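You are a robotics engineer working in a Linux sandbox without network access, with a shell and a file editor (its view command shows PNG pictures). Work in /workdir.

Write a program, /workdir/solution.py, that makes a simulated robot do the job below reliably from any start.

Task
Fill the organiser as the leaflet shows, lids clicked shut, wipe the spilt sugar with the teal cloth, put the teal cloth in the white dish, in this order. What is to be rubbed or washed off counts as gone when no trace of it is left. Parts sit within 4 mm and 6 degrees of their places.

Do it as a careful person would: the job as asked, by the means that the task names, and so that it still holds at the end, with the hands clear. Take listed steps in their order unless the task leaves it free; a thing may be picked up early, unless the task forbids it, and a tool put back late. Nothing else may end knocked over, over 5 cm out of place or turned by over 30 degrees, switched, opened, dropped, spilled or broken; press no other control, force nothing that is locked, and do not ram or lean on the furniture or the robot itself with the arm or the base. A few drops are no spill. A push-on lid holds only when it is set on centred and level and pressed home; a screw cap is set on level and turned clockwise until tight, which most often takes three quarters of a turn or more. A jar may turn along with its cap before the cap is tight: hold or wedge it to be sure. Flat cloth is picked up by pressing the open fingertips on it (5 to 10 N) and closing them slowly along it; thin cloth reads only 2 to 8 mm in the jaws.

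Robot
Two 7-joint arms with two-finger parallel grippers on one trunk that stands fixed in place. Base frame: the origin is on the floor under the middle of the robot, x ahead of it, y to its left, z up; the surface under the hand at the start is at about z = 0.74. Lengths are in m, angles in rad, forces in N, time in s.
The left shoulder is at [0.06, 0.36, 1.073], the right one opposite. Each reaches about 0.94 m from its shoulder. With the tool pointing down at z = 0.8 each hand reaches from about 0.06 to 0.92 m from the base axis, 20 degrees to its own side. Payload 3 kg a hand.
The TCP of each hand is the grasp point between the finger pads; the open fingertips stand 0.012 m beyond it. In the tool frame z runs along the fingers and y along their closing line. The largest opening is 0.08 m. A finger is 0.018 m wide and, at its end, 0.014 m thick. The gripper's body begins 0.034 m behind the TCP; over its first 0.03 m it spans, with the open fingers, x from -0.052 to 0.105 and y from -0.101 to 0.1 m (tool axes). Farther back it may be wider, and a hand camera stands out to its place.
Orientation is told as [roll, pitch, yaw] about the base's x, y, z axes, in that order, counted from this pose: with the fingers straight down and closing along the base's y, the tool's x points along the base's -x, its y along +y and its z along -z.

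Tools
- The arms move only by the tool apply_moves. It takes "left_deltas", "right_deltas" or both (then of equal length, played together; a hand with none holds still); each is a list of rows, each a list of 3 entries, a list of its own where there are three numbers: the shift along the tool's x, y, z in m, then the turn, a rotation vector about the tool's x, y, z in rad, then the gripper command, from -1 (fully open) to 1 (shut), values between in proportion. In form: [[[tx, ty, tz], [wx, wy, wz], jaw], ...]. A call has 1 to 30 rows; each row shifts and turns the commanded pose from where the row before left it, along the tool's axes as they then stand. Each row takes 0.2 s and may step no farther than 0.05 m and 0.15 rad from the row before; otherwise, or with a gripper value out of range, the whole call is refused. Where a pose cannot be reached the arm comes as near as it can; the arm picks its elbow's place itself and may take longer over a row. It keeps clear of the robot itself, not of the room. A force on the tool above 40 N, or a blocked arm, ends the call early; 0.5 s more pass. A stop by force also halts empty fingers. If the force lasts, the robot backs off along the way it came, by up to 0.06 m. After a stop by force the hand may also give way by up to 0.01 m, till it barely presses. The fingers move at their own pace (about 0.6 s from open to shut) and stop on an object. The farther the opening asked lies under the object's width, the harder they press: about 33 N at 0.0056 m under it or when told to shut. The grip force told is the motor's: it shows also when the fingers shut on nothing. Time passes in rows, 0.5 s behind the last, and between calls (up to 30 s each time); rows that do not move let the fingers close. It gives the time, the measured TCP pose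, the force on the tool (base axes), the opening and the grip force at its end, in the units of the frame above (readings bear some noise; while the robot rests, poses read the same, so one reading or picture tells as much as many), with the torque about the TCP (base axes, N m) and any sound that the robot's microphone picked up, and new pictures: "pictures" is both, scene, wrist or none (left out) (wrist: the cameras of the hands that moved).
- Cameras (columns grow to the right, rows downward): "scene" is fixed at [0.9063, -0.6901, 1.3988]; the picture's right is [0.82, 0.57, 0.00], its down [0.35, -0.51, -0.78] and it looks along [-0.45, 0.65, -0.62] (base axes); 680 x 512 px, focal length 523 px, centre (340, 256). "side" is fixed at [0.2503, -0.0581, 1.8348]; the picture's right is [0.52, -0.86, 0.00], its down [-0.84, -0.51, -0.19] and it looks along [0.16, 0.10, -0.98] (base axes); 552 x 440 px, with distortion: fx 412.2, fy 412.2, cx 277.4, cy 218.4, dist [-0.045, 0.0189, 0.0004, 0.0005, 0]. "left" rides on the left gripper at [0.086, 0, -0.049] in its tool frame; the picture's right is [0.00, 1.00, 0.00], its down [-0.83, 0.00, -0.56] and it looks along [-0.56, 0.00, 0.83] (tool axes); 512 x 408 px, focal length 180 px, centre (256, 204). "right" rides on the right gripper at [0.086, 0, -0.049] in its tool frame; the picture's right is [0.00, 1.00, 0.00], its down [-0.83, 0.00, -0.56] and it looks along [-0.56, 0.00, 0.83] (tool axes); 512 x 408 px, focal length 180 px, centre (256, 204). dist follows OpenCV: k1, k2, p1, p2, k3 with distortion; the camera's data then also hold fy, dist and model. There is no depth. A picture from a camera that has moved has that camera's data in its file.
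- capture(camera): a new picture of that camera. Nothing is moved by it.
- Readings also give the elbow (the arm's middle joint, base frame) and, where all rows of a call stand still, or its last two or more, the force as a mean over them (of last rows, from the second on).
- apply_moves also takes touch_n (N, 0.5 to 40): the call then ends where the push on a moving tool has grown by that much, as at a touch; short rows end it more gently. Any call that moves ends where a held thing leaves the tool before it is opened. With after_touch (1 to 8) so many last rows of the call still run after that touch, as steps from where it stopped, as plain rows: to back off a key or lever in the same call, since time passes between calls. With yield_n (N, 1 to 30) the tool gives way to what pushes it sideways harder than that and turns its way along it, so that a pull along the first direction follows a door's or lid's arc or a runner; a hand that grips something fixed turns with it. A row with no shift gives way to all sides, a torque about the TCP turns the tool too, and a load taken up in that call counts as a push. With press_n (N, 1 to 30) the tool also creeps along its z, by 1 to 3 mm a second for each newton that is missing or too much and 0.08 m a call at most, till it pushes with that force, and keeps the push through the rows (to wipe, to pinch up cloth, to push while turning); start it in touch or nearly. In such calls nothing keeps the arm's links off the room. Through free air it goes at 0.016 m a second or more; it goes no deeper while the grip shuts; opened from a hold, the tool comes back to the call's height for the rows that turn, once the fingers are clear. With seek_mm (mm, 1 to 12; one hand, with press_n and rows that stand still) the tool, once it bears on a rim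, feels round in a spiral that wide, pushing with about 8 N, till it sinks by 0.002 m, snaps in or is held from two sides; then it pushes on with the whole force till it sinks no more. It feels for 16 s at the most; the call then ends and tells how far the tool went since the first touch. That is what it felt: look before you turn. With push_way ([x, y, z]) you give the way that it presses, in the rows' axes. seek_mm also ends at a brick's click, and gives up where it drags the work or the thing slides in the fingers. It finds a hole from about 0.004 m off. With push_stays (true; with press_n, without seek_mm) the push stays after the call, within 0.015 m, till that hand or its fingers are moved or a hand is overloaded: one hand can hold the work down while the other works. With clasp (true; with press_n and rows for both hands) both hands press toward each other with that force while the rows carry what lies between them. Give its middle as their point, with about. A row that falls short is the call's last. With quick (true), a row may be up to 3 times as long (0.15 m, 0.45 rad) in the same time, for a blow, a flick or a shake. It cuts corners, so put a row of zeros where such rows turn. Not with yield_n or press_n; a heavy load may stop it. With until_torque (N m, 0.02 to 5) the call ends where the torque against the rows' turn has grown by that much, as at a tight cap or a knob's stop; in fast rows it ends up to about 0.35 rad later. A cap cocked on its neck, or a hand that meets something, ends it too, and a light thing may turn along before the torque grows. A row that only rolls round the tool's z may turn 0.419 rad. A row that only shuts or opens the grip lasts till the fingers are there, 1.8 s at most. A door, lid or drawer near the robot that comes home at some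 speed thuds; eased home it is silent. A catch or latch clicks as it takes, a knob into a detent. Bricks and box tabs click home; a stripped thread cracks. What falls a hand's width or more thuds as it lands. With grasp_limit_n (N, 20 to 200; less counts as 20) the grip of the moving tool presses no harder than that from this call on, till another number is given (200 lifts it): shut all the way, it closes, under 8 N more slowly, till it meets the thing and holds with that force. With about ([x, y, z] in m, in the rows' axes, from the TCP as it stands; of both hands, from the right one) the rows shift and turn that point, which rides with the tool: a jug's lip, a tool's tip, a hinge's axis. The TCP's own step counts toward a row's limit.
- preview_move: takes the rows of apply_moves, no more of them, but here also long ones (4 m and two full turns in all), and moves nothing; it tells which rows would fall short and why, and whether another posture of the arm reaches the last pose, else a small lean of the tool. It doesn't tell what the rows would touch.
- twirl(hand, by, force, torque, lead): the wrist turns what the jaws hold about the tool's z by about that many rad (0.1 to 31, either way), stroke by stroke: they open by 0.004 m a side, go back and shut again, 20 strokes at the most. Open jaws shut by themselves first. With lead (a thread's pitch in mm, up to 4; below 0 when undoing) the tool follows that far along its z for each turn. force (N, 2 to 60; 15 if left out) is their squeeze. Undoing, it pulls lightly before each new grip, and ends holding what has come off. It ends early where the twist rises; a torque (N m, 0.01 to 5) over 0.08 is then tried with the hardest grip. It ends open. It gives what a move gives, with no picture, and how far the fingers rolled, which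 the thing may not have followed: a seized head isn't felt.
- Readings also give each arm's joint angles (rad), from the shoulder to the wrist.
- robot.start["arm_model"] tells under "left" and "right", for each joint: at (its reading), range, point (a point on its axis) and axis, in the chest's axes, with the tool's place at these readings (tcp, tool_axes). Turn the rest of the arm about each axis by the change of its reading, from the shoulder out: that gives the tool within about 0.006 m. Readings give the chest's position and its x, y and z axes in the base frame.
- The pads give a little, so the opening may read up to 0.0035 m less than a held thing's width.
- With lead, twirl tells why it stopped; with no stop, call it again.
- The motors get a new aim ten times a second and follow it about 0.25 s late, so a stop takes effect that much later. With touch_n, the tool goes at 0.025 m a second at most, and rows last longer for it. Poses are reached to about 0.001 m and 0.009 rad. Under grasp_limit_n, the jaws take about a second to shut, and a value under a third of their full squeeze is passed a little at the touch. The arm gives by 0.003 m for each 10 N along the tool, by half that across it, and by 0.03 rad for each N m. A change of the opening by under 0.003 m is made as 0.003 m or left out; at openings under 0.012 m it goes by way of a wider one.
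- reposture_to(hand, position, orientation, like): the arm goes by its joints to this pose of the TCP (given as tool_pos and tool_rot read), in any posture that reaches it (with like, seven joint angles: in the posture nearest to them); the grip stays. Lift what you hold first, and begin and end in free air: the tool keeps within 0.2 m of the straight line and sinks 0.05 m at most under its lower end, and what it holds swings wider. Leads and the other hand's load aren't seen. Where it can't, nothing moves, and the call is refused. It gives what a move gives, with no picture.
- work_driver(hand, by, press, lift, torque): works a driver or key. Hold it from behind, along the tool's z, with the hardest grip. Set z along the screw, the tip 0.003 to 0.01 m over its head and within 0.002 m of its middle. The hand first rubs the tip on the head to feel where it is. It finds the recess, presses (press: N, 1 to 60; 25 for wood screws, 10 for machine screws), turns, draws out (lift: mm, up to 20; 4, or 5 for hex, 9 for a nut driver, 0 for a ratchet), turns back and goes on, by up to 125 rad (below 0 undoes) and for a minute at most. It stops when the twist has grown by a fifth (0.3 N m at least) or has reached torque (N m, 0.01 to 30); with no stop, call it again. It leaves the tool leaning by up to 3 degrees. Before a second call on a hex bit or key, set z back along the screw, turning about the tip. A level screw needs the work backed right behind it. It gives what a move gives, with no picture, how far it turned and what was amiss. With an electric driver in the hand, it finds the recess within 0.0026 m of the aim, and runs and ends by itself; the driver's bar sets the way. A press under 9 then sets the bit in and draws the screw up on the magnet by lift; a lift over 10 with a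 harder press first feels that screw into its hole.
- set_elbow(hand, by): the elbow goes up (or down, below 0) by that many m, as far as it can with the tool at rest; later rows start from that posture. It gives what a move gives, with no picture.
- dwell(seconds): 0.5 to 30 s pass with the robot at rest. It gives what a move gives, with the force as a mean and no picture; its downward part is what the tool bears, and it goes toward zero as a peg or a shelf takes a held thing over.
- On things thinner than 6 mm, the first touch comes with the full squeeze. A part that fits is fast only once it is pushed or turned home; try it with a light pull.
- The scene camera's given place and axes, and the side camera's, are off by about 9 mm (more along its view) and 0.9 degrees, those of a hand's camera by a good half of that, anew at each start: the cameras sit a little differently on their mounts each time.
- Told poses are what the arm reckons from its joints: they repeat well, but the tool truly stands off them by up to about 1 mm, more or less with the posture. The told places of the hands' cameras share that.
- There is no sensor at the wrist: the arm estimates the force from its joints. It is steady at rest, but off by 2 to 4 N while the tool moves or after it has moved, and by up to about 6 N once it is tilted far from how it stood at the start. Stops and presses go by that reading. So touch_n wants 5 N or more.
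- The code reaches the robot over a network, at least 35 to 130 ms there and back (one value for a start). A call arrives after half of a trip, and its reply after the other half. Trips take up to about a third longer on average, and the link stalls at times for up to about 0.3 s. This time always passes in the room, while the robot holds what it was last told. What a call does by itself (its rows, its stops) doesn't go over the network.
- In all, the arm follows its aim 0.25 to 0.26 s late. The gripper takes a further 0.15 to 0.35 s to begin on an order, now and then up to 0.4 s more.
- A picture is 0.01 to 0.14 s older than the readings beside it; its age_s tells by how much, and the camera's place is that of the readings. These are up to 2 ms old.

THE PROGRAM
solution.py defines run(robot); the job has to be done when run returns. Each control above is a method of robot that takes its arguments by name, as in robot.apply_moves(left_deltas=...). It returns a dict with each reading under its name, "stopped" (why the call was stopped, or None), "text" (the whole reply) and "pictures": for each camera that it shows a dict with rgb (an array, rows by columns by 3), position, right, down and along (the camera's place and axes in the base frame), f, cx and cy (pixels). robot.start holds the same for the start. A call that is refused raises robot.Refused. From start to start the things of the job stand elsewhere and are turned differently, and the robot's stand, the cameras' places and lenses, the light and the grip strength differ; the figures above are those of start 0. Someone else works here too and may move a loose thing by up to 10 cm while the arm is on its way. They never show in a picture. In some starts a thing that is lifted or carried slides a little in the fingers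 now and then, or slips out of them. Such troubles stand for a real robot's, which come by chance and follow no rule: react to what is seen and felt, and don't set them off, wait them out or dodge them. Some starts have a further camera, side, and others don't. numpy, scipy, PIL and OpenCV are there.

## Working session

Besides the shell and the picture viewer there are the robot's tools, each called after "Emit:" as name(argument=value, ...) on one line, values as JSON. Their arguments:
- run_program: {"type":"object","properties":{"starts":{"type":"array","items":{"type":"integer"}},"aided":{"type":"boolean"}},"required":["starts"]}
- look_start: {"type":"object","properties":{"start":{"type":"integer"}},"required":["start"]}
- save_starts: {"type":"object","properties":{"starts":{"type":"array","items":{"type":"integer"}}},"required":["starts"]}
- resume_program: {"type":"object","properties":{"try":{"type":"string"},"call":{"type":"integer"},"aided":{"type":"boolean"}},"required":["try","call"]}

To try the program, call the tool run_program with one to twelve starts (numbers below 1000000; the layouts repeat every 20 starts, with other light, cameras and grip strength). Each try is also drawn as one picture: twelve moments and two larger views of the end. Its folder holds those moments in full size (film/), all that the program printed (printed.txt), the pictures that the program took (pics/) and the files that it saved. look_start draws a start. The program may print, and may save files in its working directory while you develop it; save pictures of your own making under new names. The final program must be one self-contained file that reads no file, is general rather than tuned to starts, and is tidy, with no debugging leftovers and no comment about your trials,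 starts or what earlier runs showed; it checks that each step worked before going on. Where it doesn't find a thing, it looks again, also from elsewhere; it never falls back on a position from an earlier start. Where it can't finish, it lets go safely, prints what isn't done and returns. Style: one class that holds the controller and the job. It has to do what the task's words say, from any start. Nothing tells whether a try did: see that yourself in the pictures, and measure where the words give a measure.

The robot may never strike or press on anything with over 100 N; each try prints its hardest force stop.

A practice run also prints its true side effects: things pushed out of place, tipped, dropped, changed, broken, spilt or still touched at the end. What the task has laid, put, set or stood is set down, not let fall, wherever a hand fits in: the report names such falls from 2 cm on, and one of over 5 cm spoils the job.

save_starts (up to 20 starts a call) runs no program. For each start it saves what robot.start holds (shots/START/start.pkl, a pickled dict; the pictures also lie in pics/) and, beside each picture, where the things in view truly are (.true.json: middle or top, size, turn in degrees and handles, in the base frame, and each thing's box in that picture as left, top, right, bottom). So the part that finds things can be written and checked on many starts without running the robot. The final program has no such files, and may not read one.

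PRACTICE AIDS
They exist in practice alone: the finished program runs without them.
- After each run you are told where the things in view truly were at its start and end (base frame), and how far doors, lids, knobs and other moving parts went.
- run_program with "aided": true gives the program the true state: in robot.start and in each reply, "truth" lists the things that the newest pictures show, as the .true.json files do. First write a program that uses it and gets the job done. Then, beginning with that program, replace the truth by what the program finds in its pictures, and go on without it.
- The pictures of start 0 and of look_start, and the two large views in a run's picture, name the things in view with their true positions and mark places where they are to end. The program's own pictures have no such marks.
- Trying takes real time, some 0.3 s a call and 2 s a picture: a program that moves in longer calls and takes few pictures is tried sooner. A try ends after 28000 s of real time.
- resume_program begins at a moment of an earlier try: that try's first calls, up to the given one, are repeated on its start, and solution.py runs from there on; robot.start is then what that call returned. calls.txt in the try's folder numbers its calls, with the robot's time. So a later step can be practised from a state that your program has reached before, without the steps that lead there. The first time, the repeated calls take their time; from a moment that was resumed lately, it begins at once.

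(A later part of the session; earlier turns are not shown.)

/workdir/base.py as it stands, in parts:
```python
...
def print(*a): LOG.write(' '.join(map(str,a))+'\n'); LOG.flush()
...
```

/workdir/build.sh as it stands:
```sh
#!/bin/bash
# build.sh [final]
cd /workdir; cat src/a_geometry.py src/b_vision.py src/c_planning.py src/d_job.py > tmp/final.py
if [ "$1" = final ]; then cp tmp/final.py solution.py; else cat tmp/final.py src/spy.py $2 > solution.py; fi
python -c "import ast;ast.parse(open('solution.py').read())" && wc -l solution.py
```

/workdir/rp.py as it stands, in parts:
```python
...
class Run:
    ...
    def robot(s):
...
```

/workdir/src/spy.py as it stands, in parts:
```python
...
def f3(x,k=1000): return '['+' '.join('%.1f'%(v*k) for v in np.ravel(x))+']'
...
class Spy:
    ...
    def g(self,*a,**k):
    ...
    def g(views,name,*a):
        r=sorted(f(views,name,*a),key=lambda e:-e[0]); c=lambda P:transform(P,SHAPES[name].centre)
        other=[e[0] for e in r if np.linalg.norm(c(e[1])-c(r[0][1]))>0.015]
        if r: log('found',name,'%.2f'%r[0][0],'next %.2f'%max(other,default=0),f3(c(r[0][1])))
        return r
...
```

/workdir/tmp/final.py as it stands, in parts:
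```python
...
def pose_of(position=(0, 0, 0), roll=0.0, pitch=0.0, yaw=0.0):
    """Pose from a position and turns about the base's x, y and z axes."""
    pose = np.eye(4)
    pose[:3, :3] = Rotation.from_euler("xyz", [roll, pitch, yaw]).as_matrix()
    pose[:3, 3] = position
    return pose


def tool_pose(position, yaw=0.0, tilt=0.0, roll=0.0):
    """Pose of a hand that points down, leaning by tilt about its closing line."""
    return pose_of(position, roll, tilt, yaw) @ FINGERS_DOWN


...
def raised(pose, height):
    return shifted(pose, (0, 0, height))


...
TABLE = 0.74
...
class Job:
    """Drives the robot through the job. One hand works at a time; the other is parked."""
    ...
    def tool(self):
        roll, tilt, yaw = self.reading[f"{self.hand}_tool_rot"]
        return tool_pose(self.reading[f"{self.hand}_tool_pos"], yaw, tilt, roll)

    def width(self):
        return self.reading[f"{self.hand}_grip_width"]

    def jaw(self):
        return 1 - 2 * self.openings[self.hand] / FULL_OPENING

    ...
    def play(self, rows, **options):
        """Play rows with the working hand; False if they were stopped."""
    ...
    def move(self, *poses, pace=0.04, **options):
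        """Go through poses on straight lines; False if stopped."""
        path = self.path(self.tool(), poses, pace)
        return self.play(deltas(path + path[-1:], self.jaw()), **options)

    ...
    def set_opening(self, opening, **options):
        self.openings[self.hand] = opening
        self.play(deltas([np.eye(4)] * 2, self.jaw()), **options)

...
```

View /workdir/tmp/a.png

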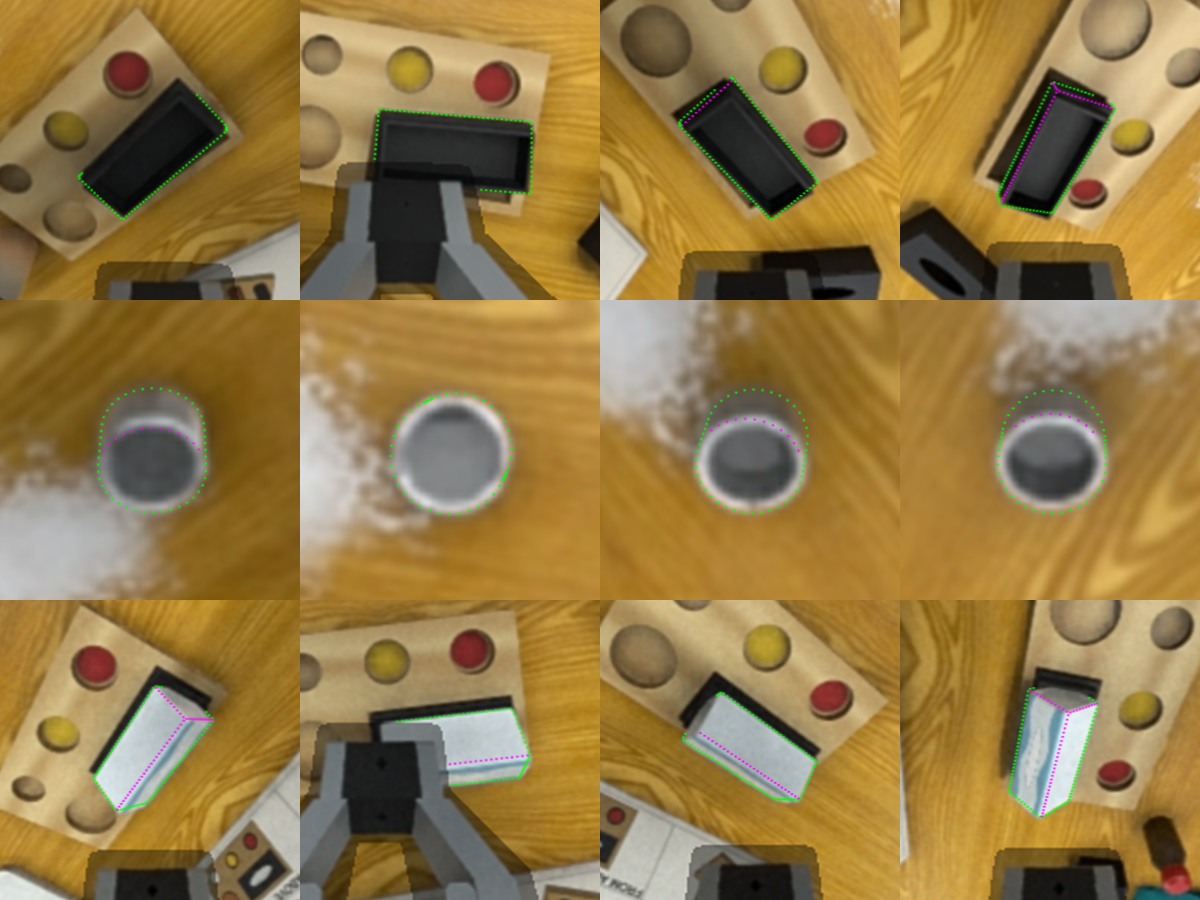

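```bash
cd /workdir && for s in 1 3 7 8 11; do echo "== $s"; python an2.py 025_start$s - 200 | grep -v "seat c\|None $\|set_down  FAIL\|sugar 0\|press'\|MOVED cloth\|plan(('cloth" | cut -c1-150; done; python an2.py 025_start9 - 200 | grep -v "seat c\|None $\|set_down  FAIL\|sugar 0\|press'" | cut -c1-150 | head -24
```

```text
== 1
54/20 [728.0 159.7 833.1] [-0.2 0.1 -52.9] F [1.2 0.7 -0.4] w 0.0044 q3 -0.28 STOP ['stopped in row 8 (left hand): the held thing left the tool; the c
64/24 found holder 0.64 next 0.42 [730.5 198.4 754.8] True err[-0.6 0.5 -0.2][-0.4]
97/32 INJECT pack harsh at [573.1 -112.4 959.4]
109/36 found pack 0.79 next 0.38 [533.1 -191.7 760.3] True err[1.1 1.3 0.3][-0.4] tilt 90/90
119/40 found pack 0.93 next 0.55 [533.2 -192.5 760.3] True err[1.2 0.5 0.3][-0.4] tilt 90/90
121/40 plan(('pack', 'right', 30) RELAY c9.8 108/54>150/-36 [513.5 -67.8 847.8]) 
133/44 < measure_hold . None err[-7.2 3.3 -6.7][-14.3] tilt 90/90 HOLD CHANGED[-1.7 -1.4 10.3]
172/54 < release  FAIL 
184/58 found pack 0.86 next 0.08 [704.2 -29.3 773.0] True err[0.2 1.7 0.0][-0.4] tilt 180/0
186/58 plan(('pack', 'right', 43) RELAY c12.4 90/-36>-60/54 [527.7 -253.4 837.8]) 
197/60 < grasp  FAIL 
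205/64 found pack 1.03 next 0.11 [705.5 -31.6 772.3] True err[1.5 -0.6 -0.7][-0.1]
248/73 MOVED flask [0.705, -0.152, 0.806] [0.701, -0.151, 0.807] 3
249/73 MOVED flask [0.701, -0.151, 0.807] [0.7, -0.151, 0.815] 3
251/74 MOVED flask [0.7, -0.151, 0.815] [0.701, -0.151, 0.807] 3
253/74 MOVED flask [0.701, -0.151, 0.808] [0.7, -0.151, 0.815] 3
255/75 MOVED flask [0.7, -0.151, 0.815] [0.701, -0.151, 0.808] 3
257/75 MOVED flask [0.7, -0.151, 0.807] [0.701, -0.151, 0.815] 3
259/76 MOVED flask [0.701, -0.151, 0.815] [0.701, -0.151, 0.807] 3
261/76 MOVED flask [0.701, -0.15, 0.808] [0.7, -0.151, 0.815] 3
263/77 MOVED flask [0.7, -0.151, 0.815] [0.698, -0.15, 0.864] 0
264/77 < release  FAIL 
264/77 MOVED flask [0.698, -0.15, 0.864] [0.665, -0.064, 0.961] 3
266/78 MOVED flask [0.665, -0.064, 0.961] [0.672, -0.16, 0.955] 31
268/79 MOVED flask [0.672, -0.16, 0.955] [0.621, -0.202, 0.961] 3
270/80 MOVED flask [0.621, -0.202, 0.961] [0.711, -0.248, 0.962] 3
272/81 found flask 0.12 next 0.11 [722.7 -125.2 767.9] FAIL err[-7.1 95.5 -156.0] tilt 0/3
272/81 MOVED flask [0.711, -0.248, 0.962] [0.444, -0.293, 1.026] 32
274/82 MOVED flask [0.444, -0.293, 1.026] [0.635, -0.273, 1.027] 26
276/83 MOVED flask [0.635, -0.273, 1.027] [0.586, -0.173, 1.076] 0
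278/84 MOVED flask [0.586, -0.173, 1.076] [0.506, 0.007, 1.028] 25
280/85 MOVED flask [0.506, 0.007, 1.027] [0.341, -0.574, 1.057] 0
290/89 found flask 0.06 next 0.06 [481.7 -143.8 800.0] FAIL err[363.9 420.5 -248.0]
300/93 found flask 0.15 next 0.10 [889.0 -5.1 822.2] FAIL err[363.9 420.5 -248.0]
309/97 MOVED flask [0.34, -0.573, 1.054] [0.444, -0.305, 1.024] 30
311/98 MOVED flask [0.444, -0.305, 1.024] [0.636, -0.292, 1.027] 25
313/99 MOVED flask [0.636, -0.292, 1.027] [0.579, -0.215, 1.076] 1
315/100 MOVED flask [0.579, -0.215, 1.076] [0.504, -0.011, 1.029] 25
317/101 found flask 0.18 next 0.13 [1023.6 -569.5 768.0] FAIL err[199.9 -141.5 -223.0] tilt 0/25
317/101 MOVED flask [0.504, -0.011, 1.029] [0.666, -0.065, 0.961] 2
319/102 MOVED flask [0.665, -0.065, 0.961] [0.724, -0.27, 0.768] 90
320/102 [694.2 -172.5 993.9] [0.1 31.4 -11.0] F [-2.9 -1.4 -0.8] w 0.0683 q3 0.58  ['heard: thud']
320/102 MOVED flask [0.724, -0.27, 0.768] [0.724, -0.29, 0.768] 90
321/103 MOVED flask [0.724, -0.29, 0.768] [0.723, -0.309, 0.768] 90
325/105 found flask 0.41 next 0.16 [722.8 -309.0 768.0] True err[-0.2 -0.0 -0.0] tilt 90/90
334/109 found flask 0.60 next 0.26 [723.0 -309.1 768.0] True err[-0.0 -0.1 0.0] tilt 90/90
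336/109 plan(('flask', 'right', 13) RELAY c9.2 -3/0>0/0 [498.0 -60.0 771.5]) 
386/122 INJECT soy moving at [616.4 -20.3 994.2]
395/126 found soy 1.15 next 0.37 [608.8 -29.2 800.4] True err[0.8 -0.2 -0.6]
426/134 INJECT vinegar moving at [630.4 -74.3 989.7]
435/138 found vinegar 1.08 next 0.34 [604.5 -104.8 800.5] True err[0.5 -0.8 -0.5]
464/147 < measure_hold . None err[0.3 -0.8 0.3] HOLD CHANGED[0.9 0.0 1.7]
488/153 < release  FAIL 
496/157 found cap 1.02 next 0.27 [630.8 -152.2 804.5] True err[-0.2 0.8 1.5]
516/163 sugar 3144 [451.0 -163.5][539.5 -28.5] [0.495, -0.1, 0.74]
539/169 INJECT cloth moving at [476.2 6.6 897.3]
541/169 < rub  FAIL 
609/186 END [] rss 320
97 lines
== 3
60/20 INJECT holder harsh at [597.4 76.7 947.6]
72/24 found holder 0.74 next 0.37 [590.1 77.2 754.8] True err[0.2 -0.8 -11.2][1.1] tilt 180/13
74/24 plan(('holder', 'drag', 7) DRAG c2.6 90/0>90/0 [534.7 100.1 781.5]) 
91/28 found holder 0.76 next 0.41 [590.3 77.3 754.8] True err[0.4 -0.7 -11.2][1.4] tilt 180/13
94/28 plan(('holder', 'drag', 6) DRAG c2.7 90/0>90/0 [547.9 119.7 781.5]) 
108/32 found holder 0.75 next 0.42 [590.3 77.1 754.8] True err[0.3 -0.9 -11.2][1.1] tilt 180/13
108/32 plan(('holder', 'drag', 3) DRAG c3.2 60/0>60/0 [613.3 132.6 781.5]) 
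112/32 MOVED holder [0.59, 0.078, 0.766] [0.594, 0.119, 0.755] 0
131/40 found holder 0.72 next 0.34 [593.2 119.3 754.8] True err[-0.7 0.3 -0.2][0.0]
140/44 found holder 0.87 next 0.40 [594.0 119.6 754.8] True err[0.0 0.6 -0.2][-0.2]
231/67 MOVED vinegar [0.435, -0.273, 0.783] [0.428, -0.287, 0.783] 0
235/67 INJECT soy harsh at [469.7 -184.0 995.5]
244/71 found soy 0.79 next 0.22 [495.1 -270.7 760.0] True err[-0.9 0.3 -0.0] tilt 90/90
252/75 found soy 0.78 next 0.18 [495.0 -270.8 760.0] True err[-1.0 0.2 -0.0] tilt 90/90
260/79 found vinegar 1.10 next 0.17 [429.5 -286.2 783.0] True err[1.5 0.8 0.0]
260/79 < find_missing list8 True 
260/79 plan(('soy', 'right', 14) RELAY c11.4 -8/0>0/0 [344.0 80.0 763.5]) 
273/83 MOVED soy [0.359, 0.08, 0.76] [0.359, 0.086, 0.76] 90
277/84 < release  FAIL 
285/88 found soy 0.74 next 0.27 [358.0 88.1 759.9] True err[-1.0 1.1 -0.1] tilt 90/90
297/92 < measure_hold . None err[1.3 -0.9 -0.5] HOLD CHANGED[-2.0 0.2 1.2]
366/106 INJECT cap moving at [387.3 -208.9 898.5]
377/110 found cap 1.01 next 0.33 [372.6 -211.4 752.0] True err[0.6 0.6 0.0]
414/121 sugar 3258 [299.5 -166.5][388.0 -30.0] [0.345, -0.1, 0.74]
438/127 INJECT cloth moving at [326.6 52.4 904.1]
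440/127 < rub  FAIL 
506/144 END [] rss 327
65 lines
== 7
58/20 INJECT holder moving at [721.9 104.1 899.6]
67/24 found holder 0.65 next 0.40 [741.6 145.7 754.8] True err[-1.4 -1.4 -9.2][-0.4] tilt 180/20
67/24 plan(('holder', 'drag', 3) DRAG c3.6 -30/0>-30/0 [764.6 201.1 781.5]) 
70/24 MOVED holder [0.743, 0.147, 0.764] [0.743, 0.147, 0.755] 0
80/28 found holder 0.70 next 0.39 [742.7 145.8 754.8] True err[-0.3 -1.2 -0.2][-0.9]
107/36 MOVED cover [0.619, 0.18, 0.762] [0.677, 0.2, 0.762] 0
108/36 MOVED cover [0.677, 0.2, 0.762] [0.706, 0.21, 0.762] 0
111/36 INJECT pack moving at [579.0 130.5 934.9]
120/40 found pack 0.96 next 0.48 [545.6 128.8 762.5] True err[-0.4 -0.2 -0.5][-0.4]
128/44 found cover 0.86 next 0.37 [705.2 210.2 761.8] True err[-0.8 0.2 -0.2][0.2]
136/48 found cover 0.87 next 0.35 [705.3 210.1 761.8] True err[-0.7 0.1 -0.2][0.5]
136/48 < find_missing list4 True 
167/56 INJECT cover moving at [704.3 124.9 932.2]
176/60 found cover 0.78 next 0.43 [714.5 158.8 770.0] True err[0.5 -0.2 -1.1][0.6] tilt 9/8
251/78 INJECT vinegar moving at [630.4 -24.9 985.3]
263/82 found vinegar 1.12 next 0.42 [608.5 -42.6 800.6] True err[0.5 0.4 -0.4]
336/103 sugar 3358 [451.0 -118.5][539.5 21.0] [0.495, -0.05, 0.74]
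402/120 END [] rss 317
50 lines
== 8
59/20 INJECT holder harsh at [624.4 60.1 947.0]
70/24 found holder 0.87 next 0.43 [677.0 96.0 754.8] True err[-1.0 -1.0 -0.2][-0.7]
168/47 INJECT soy moving at [489.7 27.6 945.4]
180/51 found soy 0.91 next 0.22 [417.1 15.2 759.9] True err[0.1 -0.8 -0.1] tilt 90/90
191/55 found soy 0.81 next 0.20 [416.9 15.5 760.0] True err[-0.1 -0.5 -0.0] tilt 90/90
193/55 plan(('soy', 'right', 14) RELAY c8.3 182/0>120/0 [468.0 146.1 763.5]) 
211/60 < release  FAIL 
219/64 found soy 0.84 next 0.21 [461.2 159.2 760.0] True err[0.2 0.2 0.0] tilt 90/90
233/68 [528.4 51.6 828.0] [0.8 -54.2 -40.2] F [-1.8 -2.4 7.1] w 0.0276 q3 -1.10  ['the right tool went since the first touch: [-0.0007, -0.0028, -0.00
254/72 [439.5 5.7 905.1] [0.0 46.6 90.1] F [1.1 -2.2 -2.5] w 0.0798 q3 0.51  ['heard: thud']
257/72 INJECT vinegar harsh at [439.2 6.1 995.4]
266/76 found vinegar 1.02 next 0.42 [439.6 13.7 760.0] True err[-0.4 -0.3 -0.0] tilt 90/90
266/76 plan(('vinegar', 'right', 14) RELAY c9.9 92/0>120/0 [408.0 86.1 763.5]) 
360/102 sugar 3327 [349.0 -120.0][439.0 21.0] [0.395, -0.05, 0.74]
386/108 INJECT cloth moving at [376.5 126.5 903.7]
388/108 < rub  FAIL 
406/114 [379.2 154.1 758.7] [0.7 -0.3 5.5] F [1.6 -2.4 4.1] w 0.0177 q3 0.63 STOP ['stopped in row 9 (right hand): the held thing left the tool; the c
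428/118 END [] rss 318
46 lines
== 11
58/20 INJECT holder moving at [710.1 11.4 897.4]
67/24 found holder 0.92 next 0.75 [711.9 56.5 770.3] True err[0.1 -1.3 -10.1][0.6] tilt 168/14
70/24 plan(('holder', 'drag', 4) DRAG c4.2 -60/0>-60/0 [712.1 114.7 789.9]) 
84/28 found holder 0.90 next 0.80 [712.0 56.7 770.1] True err[0.5 -1.7 -9.6][0.4] tilt 165/14
84/28 plan(('holder', 'drag', 5) DRAG c4.4 -60/0>-60/0 [689.5 109.7 790.7]) 
97/32 found holder 0.92 next 0.80 [712.0 56.5 770.3] True err[0.3 -1.7 -9.4][0.2] tilt 165/14
97/32 plan(('holder', 'drag', 3) DRAG c4.8 -60/0>-60/0 [735.2 109.7 790.8]) 
119/40 found holder 0.68 next 0.34 [713.7 53.1 754.8] True err[1.7 -3.0 -16.2][5.0] tilt 180/14
129/44 found holder 0.68 next 0.35 [712.7 52.6 754.8] True err[0.7 -3.5 -16.2][4.3] tilt 180/14
132/44 plan(('holder', 'left', 43) RELAY c9.3 -103/-36>-120/54 [695.1 151.6 855.6]) 
139/46 < approach  FAIL 
147/50 found holder 0.92 next 0.76 [712.2 57.2 770.1] True err[0.4 -1.4 -9.6][-0.0] tilt 165/14
147/50 plan(('holder', 'drag', 6) DRAG c5.1 -60/0>-60/0 [669.9 97.1 791.4]) 
160/54 found holder 0.92 next 0.77 [711.9 56.7 770.6] True err[0.2 -2.0 -9.7][0.2] tilt 166/14
160/54 plan(('holder', 'drag', 2) DRAG c5.5 -60/0>-60/0 [754.7 96.4 790.5]) 
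173/58 found holder 0.91 next 0.80 [712.1 56.8 770.1] True err[0.2 -1.9 -9.5][0.3] tilt 165/14
173/58 plan(('holder', 'drag', 1) DRAG c6.0 -60/0>-60/0 [767.7 77.1 790.9]) 
195/66 found holder 0.67 next 0.34 [713.7 53.2 754.8] True err[1.7 -2.9 -16.2][4.7] tilt 180/14
205/70 found holder 0.70 next 0.37 [712.9 52.4 754.8] True err[0.9 -3.6 -16.2][4.5] tilt 180/14
208/70 plan(('holder', 'left', 25) RELAY c10.1 77/54>60/-36 [635.5 152.1 856.3]) 
221/74 < measure_hold . None err[6.1 11.4 -2.8][6.2] tilt 96/77 HOLD CHANGED[3.7 1.1 -2.0]
222/74 MOVED holder [0.634, 0.148, 0.807] [0.671, 0.201, 0.763] 3
222/74 MOVED cover [0.681, 0.339, 0.762] [0.685, 0.346, 0.762] 0
223/74 MOVED holder [0.671, 0.201, 0.763] [0.669, 0.203, 0.755] 0
226/75 < release  FAIL 
236/79 found holder 0.87 next 0.56 [669.9 204.1 754.8] True err[0.9 1.1 -0.2][-0.5]
269/87 INJECT pack harsh at [618.4 134.8 958.1]
278/91 found pack 1.04 next 0.52 [607.8 191.1 762.5] True err[0.8 1.1 -0.5][-0.3] tilt 180/0
278/91 plan(('pack', 'left', 22) RELAY c9.0 -79/36>-120/-54 [647.7 173.4 837.8]) 
326/104 < release  FAIL 
338/108 found pack 1.09 next 0.12 [704.1 -29.2 772.5] True err[0.1 0.8 -0.5][-0.0] tilt 0/180
432/131 INJECT pot harsh at [526.3 -184.7 964.3]
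442/135 found pot 1.19 next 0.61 [543.2 -243.8 756.7] True err[0.2 -0.8 -0.3] tilt 90/90
444/135 plan(('pot', 'right', 17) RELAY c8.4 106/-0>90/0 [480.0 6.5 760.3]) 
456/139 < measure_hold . None err[-0.2 0.5 -5.9] tilt 85/90 HOLD CHANGED[-0.3 0.2 5.6]
461/140 < release  FAIL 
469/144 found pot 1.21 next 0.57 [480.6 -1.0 756.8] True err[0.6 0.0 -0.2] tilt 90/90
469/144 plan(('pot', 'right', 18) RELAY c8.1 89/18>90/18 [480.0 18.8 760.1]) 
482/148 MOVED pot [0.48, 0.0, 0.757] [0.476, 0.0, 0.757] 90
486/149 < release  FAIL 
494/153 found pot 1.17 next 0.57 [476.0 -0.2 756.8] True err[-0.0 -0.2 -0.2] tilt 90/90
554/169 sugar 3331 [451.0 -169.5][539.5 330.0] [0.495, -0.1, 0.74]
580/175 INJECT cloth moving at [475.3 56.1 901.0]
582/175 < rub  FAIL 
648/192 END [] rss 318
93 lines
58/20 INJECT holder moving at [718.3 113.2 898.4]
67/24 found holder 0.81 next 0.47 [719.6 141.0 762.6] True err[-0.6 -1.6 -9.6][0.6] tilt 173/9
70/24 plan(('holder', 'drag', 4) DRAG c3.2 -60/0>-60/0 [719.4 201.4 784.3]) 
84/28 found holder 0.80 next 0.43 [720.0 141.9 763.2] True err[-0.7 -1.8 -9.3][0.3] tilt 171/9
84/28 plan(('holder', 'left', 23) RELAY c9.3 -118/29>-90/-54 [740.0 309.7 855.6]) 
107/34 < approach  FAIL 
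115/38 found holder 0.92 next 0.28 [739.6 311.9 805.5] True err[-0.4 -1.1 0.5][-60.3] tilt 90/90
210/61 INJECT soy moving at [629.4 53.4 946.3]
219/65 found soy 0.84 next 0.46 [623.3 89.7 777.1] True err[0.3 -0.3 -0.9] tilt 90/91
235/69 [629.6 51.4 826.5] [1.7 44.8 -98.8] F [-0.4 0.3 -0.4] w 0.0283 q3 -0.43 STOP ['the left tool went since the first touch: [0.0003, 0.0004, -0.01
270/78 [627.7 -103.1 856.9] [-0.1 -18.0 39.8] F [2.4 -0.8 -0.9] w 0.0798 q3 0.21  ['heard: thud']
273/78 INJECT pot moving at [628.3 -102.9 946.3]
282/82 found pot 1.26 next 0.54 [625.9 -89.1 773.6] True err[-0.1 -0.1 -0.4] tilt 76/72
283/82 plan(('pot', 'drag', 8) DRAG c5.5 -150/27>-150/27 [565.9 -89.1 808.1]) 
298/86 found pot 0.97 next 0.37 [624.1 -91.5 775.8] True err[-1.9 -0.5 1.8] tilt 75/81
298/86 plan(('pot', 'drag', 7) DRAG c6.1 -150/27>-150/27 [568.7 -68.5 810.5]) 
303/86 MOVED pot [0.626, -0.091, 0.774] [0.62, -0.079, 0.775] 90
313/90 found pot 1.18 next 0.30 [620.0 -79.6 774.2] True err[-0.0 -0.6 -0.8] tilt 90/90
313/90 plan(('pot', 'drag', 9) DRAG c5.6 -150/27>-150/27 [564.5 -102.6 805.7]) 
318/90 MOVED pot [0.621, -0.079, 0.775] [0.614, -0.078, 0.775] 90
337/98 found pot 1.25 next 0.67 [613.2 -77.9 774.6] True err[-0.8 0.1 -0.4] tilt 90/90
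345/102 found pot 1.31 next 0.55 [613.5 -78.0 774.4] True err[-0.5 0.0 -0.6] tilt 90/90
346/102 plan(('pot', 'drag', 8) DRAG c3.0 30/0>30/0 [553.5 -78.0 803.0]) 
351/102 MOVED pot [0.614, -0.078, 0.775] [0.53, -0.087, 0.757] 90
```

```bash
cd /workdir
awk '/#23[3-9]|#24[0-9]/{f=1} /#254/{f=0} f' runs/025_start1/log.txt | cut -c1-210 | sed -n 1,45p; grep -h -A3 "> grasp plan(('flask'" runs/02[345]*/log.txt | grep grasp_limit | awk '{print $9,$11,$12,$13,$19}' | sort | uniq | tr '\n' ';'
```

```text
  #233  left=5 t 495.6 [338.8 579.0 1101.5] [0.0 -0.2 0.2] F [3.2 1.1 -1.1] w 0.0285 q3 -0.81  
  #234 reposture_to hand=left position=3 orientation=3 like=7 t 498.0 [340.4 579.7 1100.1] [0.0 -0.2 -0.2] F [2.3 0.5 -1.9] w 0.0285 q3 -0.02  
 < choose list625 plan(('flask', 'right', 6) seat c0.0 80/0>80/0 [704.8 -153.3 851.0])  cpu 0.1
 > approach plan(('flask', 'right', 6) seat c0.0 80/0>80/0 [704.8 -153.3 851.0])
  #237  right=30 t 505.2 [517.4 69.7 970.3] [-0.1 0.1 80.0] F [-2.1 -2.4 0.8] w 0.08 q3 -0.07  
  #238  right=3 t 506.4 [517.6 69.8 965.9] [-0.2 0.0 79.8] F [-2.3 -1.6 0.6] w 0.08 q3 -0.07  
  #239 pic 70 right
  fit approach flask ev 0.97 moved [0.3 -0.4 0.0] err[1.3 -1.2 0.0]
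  fit approach flask ev 0.97 moved [0.3 -0.5 0.0] err[1.3 -1.2 0.0]
  #240  right=3 t 508.1 [518.6 68.2 886.0] [0.2 0.0 80.3] F [-2.3 -1.0 1.8] w 0.08 q3 -0.05  
  #241 pic 71 right
  fit approach flask ev 1.06 moved [-0.1 0.0 0.0] err[1.2 -1.2 0.0]
  fit approach flask ev 1.05 moved [-0.1 0.0 0.0] err[1.3 -1.2 0.0]
  #243  touch_n=7 right=10 t 511.5 [517.3 69.1 844.9] [0.2 0.0 79.9] F [-1.8 -0.2 0.8] w 0.08 q3 -0.05  
 < approach  True  cpu 0.3
 > grasp plan(('flask', 'right', 6) seat c0.0 80/0>80/0 [704.8 -153.3 851.0])
  #244  grasp_limit_n=40 right=1 t 513.3 [517.1 68.9 845.0] [0.3 0.0 79.9] F [-2.2 -0.4 0.3] w 0.0552 q3 -0.04  
  #245 pic 72 right
  fit grasp flask ev 0.90 moved [-0.6 -0.0 0.0] err[0.7 -0.2 0.0]
  fit grasp flask ev 0.93 moved [0.1 0.4 -0.1] err[0.7 0.0 -0.1]
 < grasp  True  cpu 0.1
 > set_down . 0.011999999999999999
  #246  right=17 t 517.6 [704.5 -153.7 884.2] [0.3 -0.1 79.9] F [0.8 -1.1 -0.7] w 0.0552 q3 -0.14  
  #247 pic 73 right
  < measure_hold . None err[-0.0 -0.9 -0.2] cpu 0.2
  #248  touch_n=7 right=17 t 522.4 [704.3 -152.0 850.8] [0.4 0.0 79.9] F [-0.9 -1.7 -1.8] w 0.0552 q3 -0.16 STOP 
 < set_down  True  cpu 0.4
 > release .
  MOVED flask [0.705, -0.152, 0.806] [0.701, -0.151, 0.807] 3
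  #249  right=1 t 523.4 [704.6 -152.2 850.8] [-0.1 -0.1 79.9] F [-0.2 -3.1 -0.1] w 0.0683 q3 -0.16  
  MOVED flask [0.701, -0.151, 0.807] [0.7, -0.151, 0.815] 3
  #250  right=4 t 524.8 [703.8 -152.5 858.2] [0.2 0.2 79.9] F [0.5 -2.5 -1.9] w 0.0681 q3 -0.17  
  #251 pic 74 right
  fit release flask ev 0.15 moved [-1.3 1.0 0.0] err[3.5 -1.2 -9.0] tilt 0/3
  MOVED flask [0.7, -0.151, 0.815] [0.701, -0.151, 0.807] 3
  #252  right=3 t 526.4 [704.3 -152.1 850.6] [0.4 0.0 80.0] F [-0.2 -2.0 -2.3] w 0.0681 q3 -0.16  
  #253  right=3 t 527.6 [704.7 -151.7 851.2] [0.4 0.2 79.8] F [-1.5 0.3 -2.3] w 0.0681 q3 -0.16  
  MOVED flask [0.701, -0.151, 0.808] [0.7, -0.151, 0.815] 3
[-0.1 -100.1] F [-0.2 0.40;[-0.1 -100.4] F [-0.2 -0.41;[-0.1 -80.0] F [-0.1 -0.28;[-0.1 59.9] F [1.6 1.62;[-0.1 69.8] F [-1.7 0.81;[-0.2 -49.9] F [-0.9 -0.39;[-0.2 -60.1] F [0.5 -0.34;[-0.2 -70.0] F [1.5 -0.12;[-0.2 49.9] F [-0.8 2.04;[-0.2 60.4] F [0.5 0.66;[-0.2 69.8] F [0.0 0.75;[-0.3 -89.7] F [-0.7 -0.19;[0.0 -3.4] F [-1.6 0.27;[0.0 -60.2] F [-0.9 0.14;[0.0 -99.7] F [-0.8 0.38;[0.0 70.0] F [1.6 0.68;[0.0 70.0] F [1.6 0.69;[0.0 70.4] F [0.8 0.83;[0.1 -100.0] F [-1.2 -0.48;[0.1 70.0] F [0.1 0.64;[0.2 60.4] F [0.5 0.40;[0.2 69.7] F [-1.0 0.74;[0.2 70.0] F [-0.9 0.83;[0.3 70.0] F [1.1 0.64;[0.3 79.9] F [-2.2 -0.04;[0.4 -100.0] F [3.1 0.15;[0.4 0.2] F [-1.5 0.43;[0.4 66.3] F [0.7 2.03;
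```

```bash
cd /workdir && sed -n 243,252p runs/025_start1/calls.txt | cut -c1-150; cat > tmp/x1.py <<'EOF'
def run(robot):
    j=Job(Spy(robot)); JOB[0]=j; j.hand='right'; j.openings['right']=0.068
    def st(tag):
        t=TRUTH.get('flask'); print(tag,f3(j.tool()[:3,3]),j.width(),f3(j.reading['right_wrist_force'],1),t and (t['centre'],t.get('tilt')))
    robot_look=j.robot.capture(camera='right'); S=j.tool(); st('start')
    def test(tag):
        st(tag); j.move(raised(S,0.008),pace=0.004); st('   up'); free=TRUTH['flask']['centre'][2]<0.81; j.move(S,pace=0.004); return free
    if test('plain'): return
    j.set_opening(0,grasp_limit_n=40); j.set_opening(0.068)
    if test('regrip'): return
    j.move(S@pose_of(pitch=0.15),S@pose_of(pitch=-0.15),S)
    if test('pitch'): return
    j.move(raised(S,-0.005),pace=0.002,touch_n=15); st('down'); j.move(S)
    if test('down'): return
    j.move(S@pose_of((0.006,0,0)),S@pose_of((-0.006,0,0)),S,pace=0.003,touch_n=15)
    if test('shear'): return
    j.set_opening(0.08)
    if test('wide'): return
EOF
./build.sh dev tmp/x1.py
```

```text
243 511.5 s apply_moves
244 513.3 s apply_moves
245 513.4 s capture
246 517.6 s apply_moves
247 517.8 s capture
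248 522.4 s apply_moves
249 523.4 s apply_moves
250 524.8 s apply_moves
251 524.9 s capture
252 526.4 s apply_moves
1941 solution.py
```

Emit:
resume_program(try="025_start1", call=249, aided=true)

```text
start 1: the program ran to its end; ended at 551 s after 20 calls; force stops 0; side effects: or flask is still touched; picture: runs/026_start1/film.png
truly, at the start (base frame, m): tissue holder middle [0.741, 0.265, 0.755], turned -33.0 degrees; tissue pack middle [0.517, -0.146, 0.763], turned 110.0 degrees; peach flask middle [0.517, 0.07, 0.8], turned 98.0 degrees; soy sauce cruet middle [0.468, -0.514, 0.783], turned 83.0 degrees; vinegar cruet middle [0.635, -0.26, 0.783], turned 96.0 degrees; toothpick pot middle [0.541, -0.404, 0.77], turned -152.0 degrees; tissue cover middle [0.616, 0.125, 0.762], turned -94.0 degrees; toothpick cap middle [0.439, -0.162, 0.752], turned 25.0 degrees; teal cloth middle [0.478, 0.241, 0.745], its own corners [[0.424, 0.293, 0.741], [0.421, 0.287, 0.744], [0.421, 0.286, 0.746], [0.429, 0.291, 0.749]], 28% lying open; spilt sugar middle [0.495, -0.1, 0.74], turned 90.0 degrees; white dish top [0.678, -0.415, 0.743], turned 87.0 degrees; white dish middle [0.678, -0.415, 0.748], turned -93.0 degrees
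truly, at the end (base frame, m): tissue holder middle [0.705, -0.031, 0.761], turned -90.0 degrees; tissue pack middle [0.705, -0.031, 0.773], turned 90.0 degrees; peach flask middle [0.698, -0.151, 0.809], turned 98.0 degrees; soy sauce cruet middle [0.468, -0.514, 0.783], turned 83.0 degrees; vinegar cruet middle [0.635, -0.26, 0.783], turned 96.0 degrees; toothpick pot middle [0.541, -0.404, 0.77], turned -152.0 degrees; tissue cover middle [0.705, -0.031, 0.784], turned -90.0 degrees; toothpick cap middle [0.439, -0.162, 0.752], turned 25.0 degrees; teal cloth middle [0.478, 0.241, 0.745], its own corners [[0.424, 0.293, 0.741], [0.421, 0.287, 0.744], [0.421, 0.286, 0.746], [0.429, 0.291, 0.749]], 28% lying open; spilt sugar middle [0.495, -0.1, 0.74], turned 90.0 degrees; white dish top [0.678, -0.415, 0.743], turned 87.0 degrees; leaflet middle [0.909, -0.119, 0.873], turned -98.0 degrees; white dish middle [0.678, -0.415, 0.748], turned -93.0 degrees
start [704.8 -152.5 851.0] 0.0683 [-0.2 -3.1 -0.1] ([0.701, -0.151, 0.807], 3)
plain [704.8 -152.5 851.0] 0.0683 [-0.2 -3.1 -0.1] ([0.701, -0.151, 0.807], 3)
   up [704.6 -152.5 857.7] 0.0681 [0.6 -2.5 -2.8] ([0.701, -0.151, 0.814], 3)
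regrip [704.7 -152.9 851.5] 0.0683 [-1.2 -0.7 -2.9] ([0.701, -0.152, 0.807], 2)
   up [705.0 -152.4 859.3] 0.0683 [-1.7 -1.0 -3.0] ([0.701, -0.151, 0.815], 3)
pitch [704.4 -153.1 851.4] 0.0683 [-0.3 -2.5 -1.3] ([0.7, -0.152, 0.807], 3)
   up [705.4 -151.9 858.9] 0.0683 [-0.2 -1.9 -1.6] ([0.701, -0.151, 0.815], 2)
down [705.1 -152.6 850.8] 0.0683 [-1.1 -1.1 8.0] ([0.701, -0.151, 0.807], 3)
down [704.5 -152.3 850.9] 0.0683 [-1.6 -2.4 9.0] ([0.701, -0.151, 0.807], 3)
   up [704.4 -152.3 854.1] 0.0683 [-0.6 -1.0 -0.7] ([0.701, -0.151, 0.81], 3)
shear [705.3 -152.5 850.9] 0.0683 [-0.7 -1.4 -1.2] ([0.701, -0.151, 0.807], 3)
   up [704.9 -152.9 858.7] 0.0683 [-1.2 -0.7 -0.8] ([0.701, -0.151, 0.815], 3)
wide [704.4 -152.8 851.0] 0.0798 [-0.9 -1.8 -2.5] ([0.698, -0.151, 0.809], 6)
   up [704.7 -152.2 859.0] 0.0798 [-1.0 -2.4 -3.3] ([0.697, -0.151, 0.817], 6)
```

```bash
cd /workdir && cat > tmp/x1.py <<'EOF'
def run(robot):
    j=Job(Spy(robot)); JOB[0]=j; j.hand='right'; N='flask'
    j.robot.capture(camera='right'); S=j.tool(); g=np.random.default_rng(1)
    def trial(F):
        j.set_opening(0,grasp_limit_n=F); c=np.array(TRUTH[N]['centre']); w=j.width(); f=j.reading['right_grip_force']
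        j.set_opening(0.072); d=np.linalg.norm(np.array(TRUTH[N]['centre'])-c)
        return d>0.003,w,f
    r=trial(40); print('exact 40',r)
    if r[0]: return
    for F,n in ((40,150),):
        for i in range(n):
            h=g.uniform(0.102,0.108); c=np.array(TRUTH[N]['centre'])
            P=tool_pose((c[0]+g.normal()*0.0007,c[1]+g.normal()*0.0007,TABLE+h),1.4+g.uniform(-0.4,0.4)); j.move(P)
            r=trial(F)
            if r[0]: print('stuck',F,i,h,r); return
        print('none',F,r)
EOF
./build.sh dev tmp/x1.py
```

```text
1939 solution.py
```

Emit:
resume_program(try="025_start1", call=243, aided=true)

```text
start 1: the program ran to its end; ended at 514 s after 3 calls; force stops 1, the hardest at 40 N; side effects: or flask is still touched; picture: runs/027_start1/film.png
truly, at the start (base frame, m): tissue holder middle [0.741, 0.265, 0.755], turned -33.0 degrees; tissue pack middle [0.517, -0.146, 0.763], turned 110.0 degrees; peach flask middle [0.517, 0.07, 0.8], turned 98.0 degrees; soy sauce cruet middle [0.468, -0.514, 0.783], turned 83.0 degrees; vinegar cruet middle [0.635, -0.26, 0.783], turned 96.0 degrees; toothpick pot middle [0.541, -0.404, 0.77], turned -152.0 degrees; tissue cover middle [0.616, 0.125, 0.762], turned -94.0 degrees; toothpick cap middle [0.439, -0.162, 0.752], turned 25.0 degrees; teal cloth middle [0.478, 0.241, 0.745], its own corners [[0.424, 0.293, 0.741], [0.421, 0.287, 0.744], [0.421, 0.286, 0.746], [0.429, 0.291, 0.749]], 28% lying open; spilt sugar middle [0.495, -0.1, 0.74], turned 90.0 degrees; white dish top [0.678, -0.415, 0.743], turned 87.0 degrees; white dish middle [0.678, -0.415, 0.748], turned -93.0 degrees
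truly, at the end (base frame, m): tissue holder middle [0.705, -0.031, 0.761], turned -90.0 degrees; tissue pack middle [0.705, -0.031, 0.773], turned 90.0 degrees; peach flask middle [0.509, 0.071, 0.8], turned 98.0 degrees; soy sauce cruet middle [0.468, -0.514, 0.783], turned 83.0 degrees; vinegar cruet middle [0.635, -0.26, 0.783], turned 96.0 degrees; toothpick pot middle [0.541, -0.404, 0.77], turned -152.0 degrees; tissue cover middle [0.705, -0.031, 0.784], turned -90.0 degrees; toothpick cap middle [0.439, -0.162, 0.752], turned 25.0 degrees; teal cloth middle [0.478, 0.241, 0.745], its own corners [[0.424, 0.293, 0.741], [0.421, 0.287, 0.744], [0.421, 0.286, 0.746], [0.429, 0.291, 0.749]], 28% lying open; spilt sugar middle [0.495, -0.1, 0.74], turned 90.0 degrees; white dish top [0.678, -0.415, 0.743], turned 87.0 degrees; leaflet middle [0.909, -0.119, 0.873], turned -98.0 degrees
exact 40 (np.True_, 0.0552, 37.8)
```

```bash
cd /workdir && cut -c1-330 runs/027_start1/log.txt; sed -i "s/r=trial(40); print('exact 40',r)/r=trial(20); print('exact 20',r)/; s/for F,n in ((40,150),)/for F,n in ((20,150),(40,150))/" tmp/x1.py; ./build.sh dev tmp/x1.py
```

```text
#1 pic 0 right
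#2  grasp_limit_n=40 right=1 t 512.8 [517.1 69.1 845.0] [0.4 0.0 79.9] F [-2.2 -0.7 0.6] w 0.0552 q3 -0.04 STOP ['stopped in row 1 (right hand): the force on the tool passed its limit at 40 N (the readings are from after the stop); the commanded pose is now the measured one']
MOVED flask [0.517, 0.07, 0.8] [0.509, 0.071, 0.8] 1
#3  right=1 t 514.0 [517.2 69.1 844.9] [0.4 0.0 79.9] F [-1.5 -0.7 0.1] w 0.0722 q3 -0.04  
1939 solution.py
```

Emit:
resume_program(try="025_start1", call=243, aided=true)

```text
start 1: the program ran to its end; ended at 519 s after 6 calls; force stops 0; side effects: or flask is still touched; picture: runs/028_start1/film.png
truly, at the start (base frame, m): tissue holder middle [0.741, 0.265, 0.755], turned -33.0 degrees; tissue pack middle [0.517, -0.146, 0.763], turned 110.0 degrees; peach flask middle [0.517, 0.07, 0.8], turned 98.0 degrees; soy sauce cruet middle [0.468, -0.514, 0.783], turned 83.0 degrees; vinegar cruet middle [0.635, -0.26, 0.783], turned 96.0 degrees; toothpick pot middle [0.541, -0.404, 0.77], turned -152.0 degrees; tissue cover middle [0.616, 0.125, 0.762], turned -94.0 degrees; toothpick cap middle [0.439, -0.162, 0.752], turned 25.0 degrees; teal cloth middle [0.478, 0.241, 0.745], its own corners [[0.424, 0.293, 0.741], [0.421, 0.287, 0.744], [0.421, 0.286, 0.746], [0.429, 0.291, 0.749]], 28% lying open; spilt sugar middle [0.495, -0.1, 0.74], turned 90.0 degrees; white dish top [0.678, -0.415, 0.743], turned 87.0 degrees; white dish middle [0.678, -0.415, 0.748], turned -93.0 degrees
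truly, at the end (base frame, m): tissue holder middle [0.705, -0.031, 0.761], turned -90.0 degrees; tissue pack middle [0.705, -0.031, 0.773], turned 90.0 degrees; peach flask middle [0.525, 0.071, 0.801], turned 98.0 degrees; soy sauce cruet middle [0.468, -0.514, 0.783], turned 83.0 degrees; vinegar cruet middle [0.635, -0.26, 0.783], turned 96.0 degrees; toothpick pot middle [0.541, -0.404, 0.77], turned -152.0 degrees; tissue cover middle [0.705, -0.031, 0.784], turned -90.0 degrees; toothpick cap middle [0.439, -0.162, 0.752], turned 25.0 degrees; teal cloth middle [0.478, 0.241, 0.745], its own corners [[0.424, 0.293, 0.741], [0.421, 0.287, 0.744], [0.421, 0.286, 0.746], [0.429, 0.291, 0.749]], 28% lying open; spilt sugar middle [0.495, -0.1, 0.74], turned 90.0 degrees; white dish top [0.678, -0.415, 0.743], turned 87.0 degrees; leaflet middle [0.909, -0.119, 0.873], turned -98.0 degrees
exact 20 (np.False_, 0.0554, 19.1)
stuck 20 0 0.10507092974820154 (np.True_, 0.055, 19.0)
```

```bash
cd /workdir && cat > tmp/x1.py <<'EOF'
def run(robot):
    j=Job(Spy(robot)); JOB[0]=j; j.hand='right'; N='flask'
    j.robot.capture(camera='right'); g=np.random.default_rng(1); C=lambda:np.array(TRUTH[N]['centre'])
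    def stuck(F=20):
        j.set_opening(0,grasp_limit_n=F); c=C(); j.set_opening(0.072); return np.linalg.norm(C()-c)>0.003
    Z=[[0,0,0],[0,0,0],0]
    def press(n): 
        S=j.tool(); j.move(raised(S,-0.012),pace=0.002,touch_n=n); j.move(S)
    def quick(d):
        jw=j.jaw(); j.play([[list(d),[0,0,0],jw],[[0,0,0],[0,0,0],jw],[[-x for x in d],[0,0,0],jw],[[0,0,0],[0,0,0],jw]])
    def twist(a): S=j.tool(); j.move(S@pose_of(yaw=a),S@pose_of(yaw=-a),S)
    def roll(a): S=j.tool(); j.move(S@pose_of(roll=a),S@pose_of(roll=-a),S)
    def pitch(a): S=j.tool(); j.move(S@pose_of(pitch=a),S@pose_of(pitch=-a),S)
    def presstwist():
        S=j.tool(); j.move(raised(S,-0.012),pace=0.002,touch_n=15); twist(0.3); j.move(S)
    def hard(): j.set_opening(0,grasp_limit_n=200); j.set_opening(0.072)
    ways=dict(press30=lambda:press(30),presstwist=presstwist,hard=hard,roll=lambda:roll(0.1),pitch=lambda:pitch(0.3),press39=lambda:press(39))
    res=[]; t0=j.reading['clock']
    for i in range(60):
        h=g.uniform(0.1044,0.1056); c=C(); P=tool_pose((c[0]+g.normal()*0.0005,c[1]+g.normal()*0.0005,TABLE+h),1.4+g.uniform(-0.4,0.4)); j.move(P); h=j.tool()[2,3]-TABLE
        if stuck():
            for name,way in ways.items():
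                way(); S=j.tool(); c=C(); j.move(raised(S,0.004),pace=0.004); free=C()[2]-c[2]<0.002; j.move(S)
                if free: break
            print('stuck',i,'%.4f'%h,'freed by' if free else 'NOT FREED',name,TRUTH[N].get('tilt'))
            if not free or TRUTH[N].get('tilt',0)>10: return
EOF
./build.sh dev tmp/x1.py
```

```text
1949 solution.py
```

Emit:
resume_program(try="025_start1", call=243, aided=true)

```text
start 1: the program ran to its end; ended at 1366 s after 534 calls; force stops 0; side effects: or flask is still touched; picture: runs/029_start1/film.png
truly, at the start (base frame, m): tissue holder middle [0.741, 0.265, 0.755], turned -33.0 degrees; tissue pack middle [0.517, -0.146, 0.763], turned 110.0 degrees; peach flask middle [0.517, 0.07, 0.8], turned 98.0 degrees; soy sauce cruet middle [0.468, -0.514, 0.783], turned 83.0 degrees; vinegar cruet middle [0.635, -0.26, 0.783], turned 96.0 degrees; toothpick pot middle [0.541, -0.404, 0.77], turned -152.0 degrees; tissue cover middle [0.616, 0.125, 0.762], turned -94.0 degrees; toothpick cap middle [0.439, -0.162, 0.752], turned 25.0 degrees; teal cloth middle [0.478, 0.241, 0.745], its own corners [[0.424, 0.293, 0.741], [0.421, 0.287, 0.744], [0.421, 0.286, 0.746], [0.429, 0.291, 0.749]], 28% lying open; spilt sugar middle [0.495, -0.1, 0.74], turned 90.0 degrees; white dish top [0.678, -0.415, 0.743], turned 87.0 degrees; white dish middle [0.678, -0.415, 0.748], turned -93.0 degrees
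truly, at the end (base frame, m): tissue holder middle [0.705, -0.031, 0.761], turned -90.0 degrees; tissue pack middle [0.705, -0.031, 0.773], turned 90.0 degrees; peach flask middle [0.482, 0.081, 0.8], turned 69.0 degrees; soy sauce cruet middle [0.468, -0.514, 0.783], turned 83.0 degrees; vinegar cruet middle [0.635, -0.26, 0.783], turned 96.0 degrees; toothpick pot middle [0.541, -0.404, 0.77], turned -152.0 degrees; tissue cover middle [0.705, -0.031, 0.784], turned -90.0 degrees; toothpick cap middle [0.439, -0.162, 0.752], turned 25.0 degrees; teal cloth middle [0.478, 0.241, 0.745], its own corners [[0.424, 0.293, 0.741], [0.421, 0.287, 0.744], [0.421, 0.286, 0.746], [0.429, 0.291, 0.749]], 28% lying open; spilt sugar middle [0.495, -0.1, 0.74], turned 90.0 degrees; white dish top [0.678, -0.415, 0.743], turned 87.0 degrees
stuck 2 0.1051 freed by press30 0
stuck 3 0.1049 freed by presstwist 0
stuck 16 0.1043 freed by press30 0
stuck 17 0.1046 freed by press39 1
stuck 18 0.1049 freed by press39 1
stuck 19 0.1046 freed by press39 1
stuck 23 0.1052 freed by press39 1
stuck 24 0.1052 freed by press39 1
stuck 25 0.1047 freed by press39 1
stuck 32 0.1041 freed by press30 1
stuck 33 0.1049 freed by press30 1
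stuck 34 0.1054 freed by press39 4
stuck 35 0.1043 freed by press39 0
stuck 36 0.1048 freed by press39 0
stuck 39 0.1052 freed by press30 1
stuck 43 0.1054 freed by press30 1
stuck 44 0.1050 freed by press39 0
stuck 45 0.1050 freed by press30 1
stuck 46 0.1046 freed by hard 0
stuck 56 0.1050 freed by press30 1
stuck 57 0.1049 freed by press39 2
stuck 58 0.1045 freed by press39 1
stuck 59 0.1047 freed by press39 0
```

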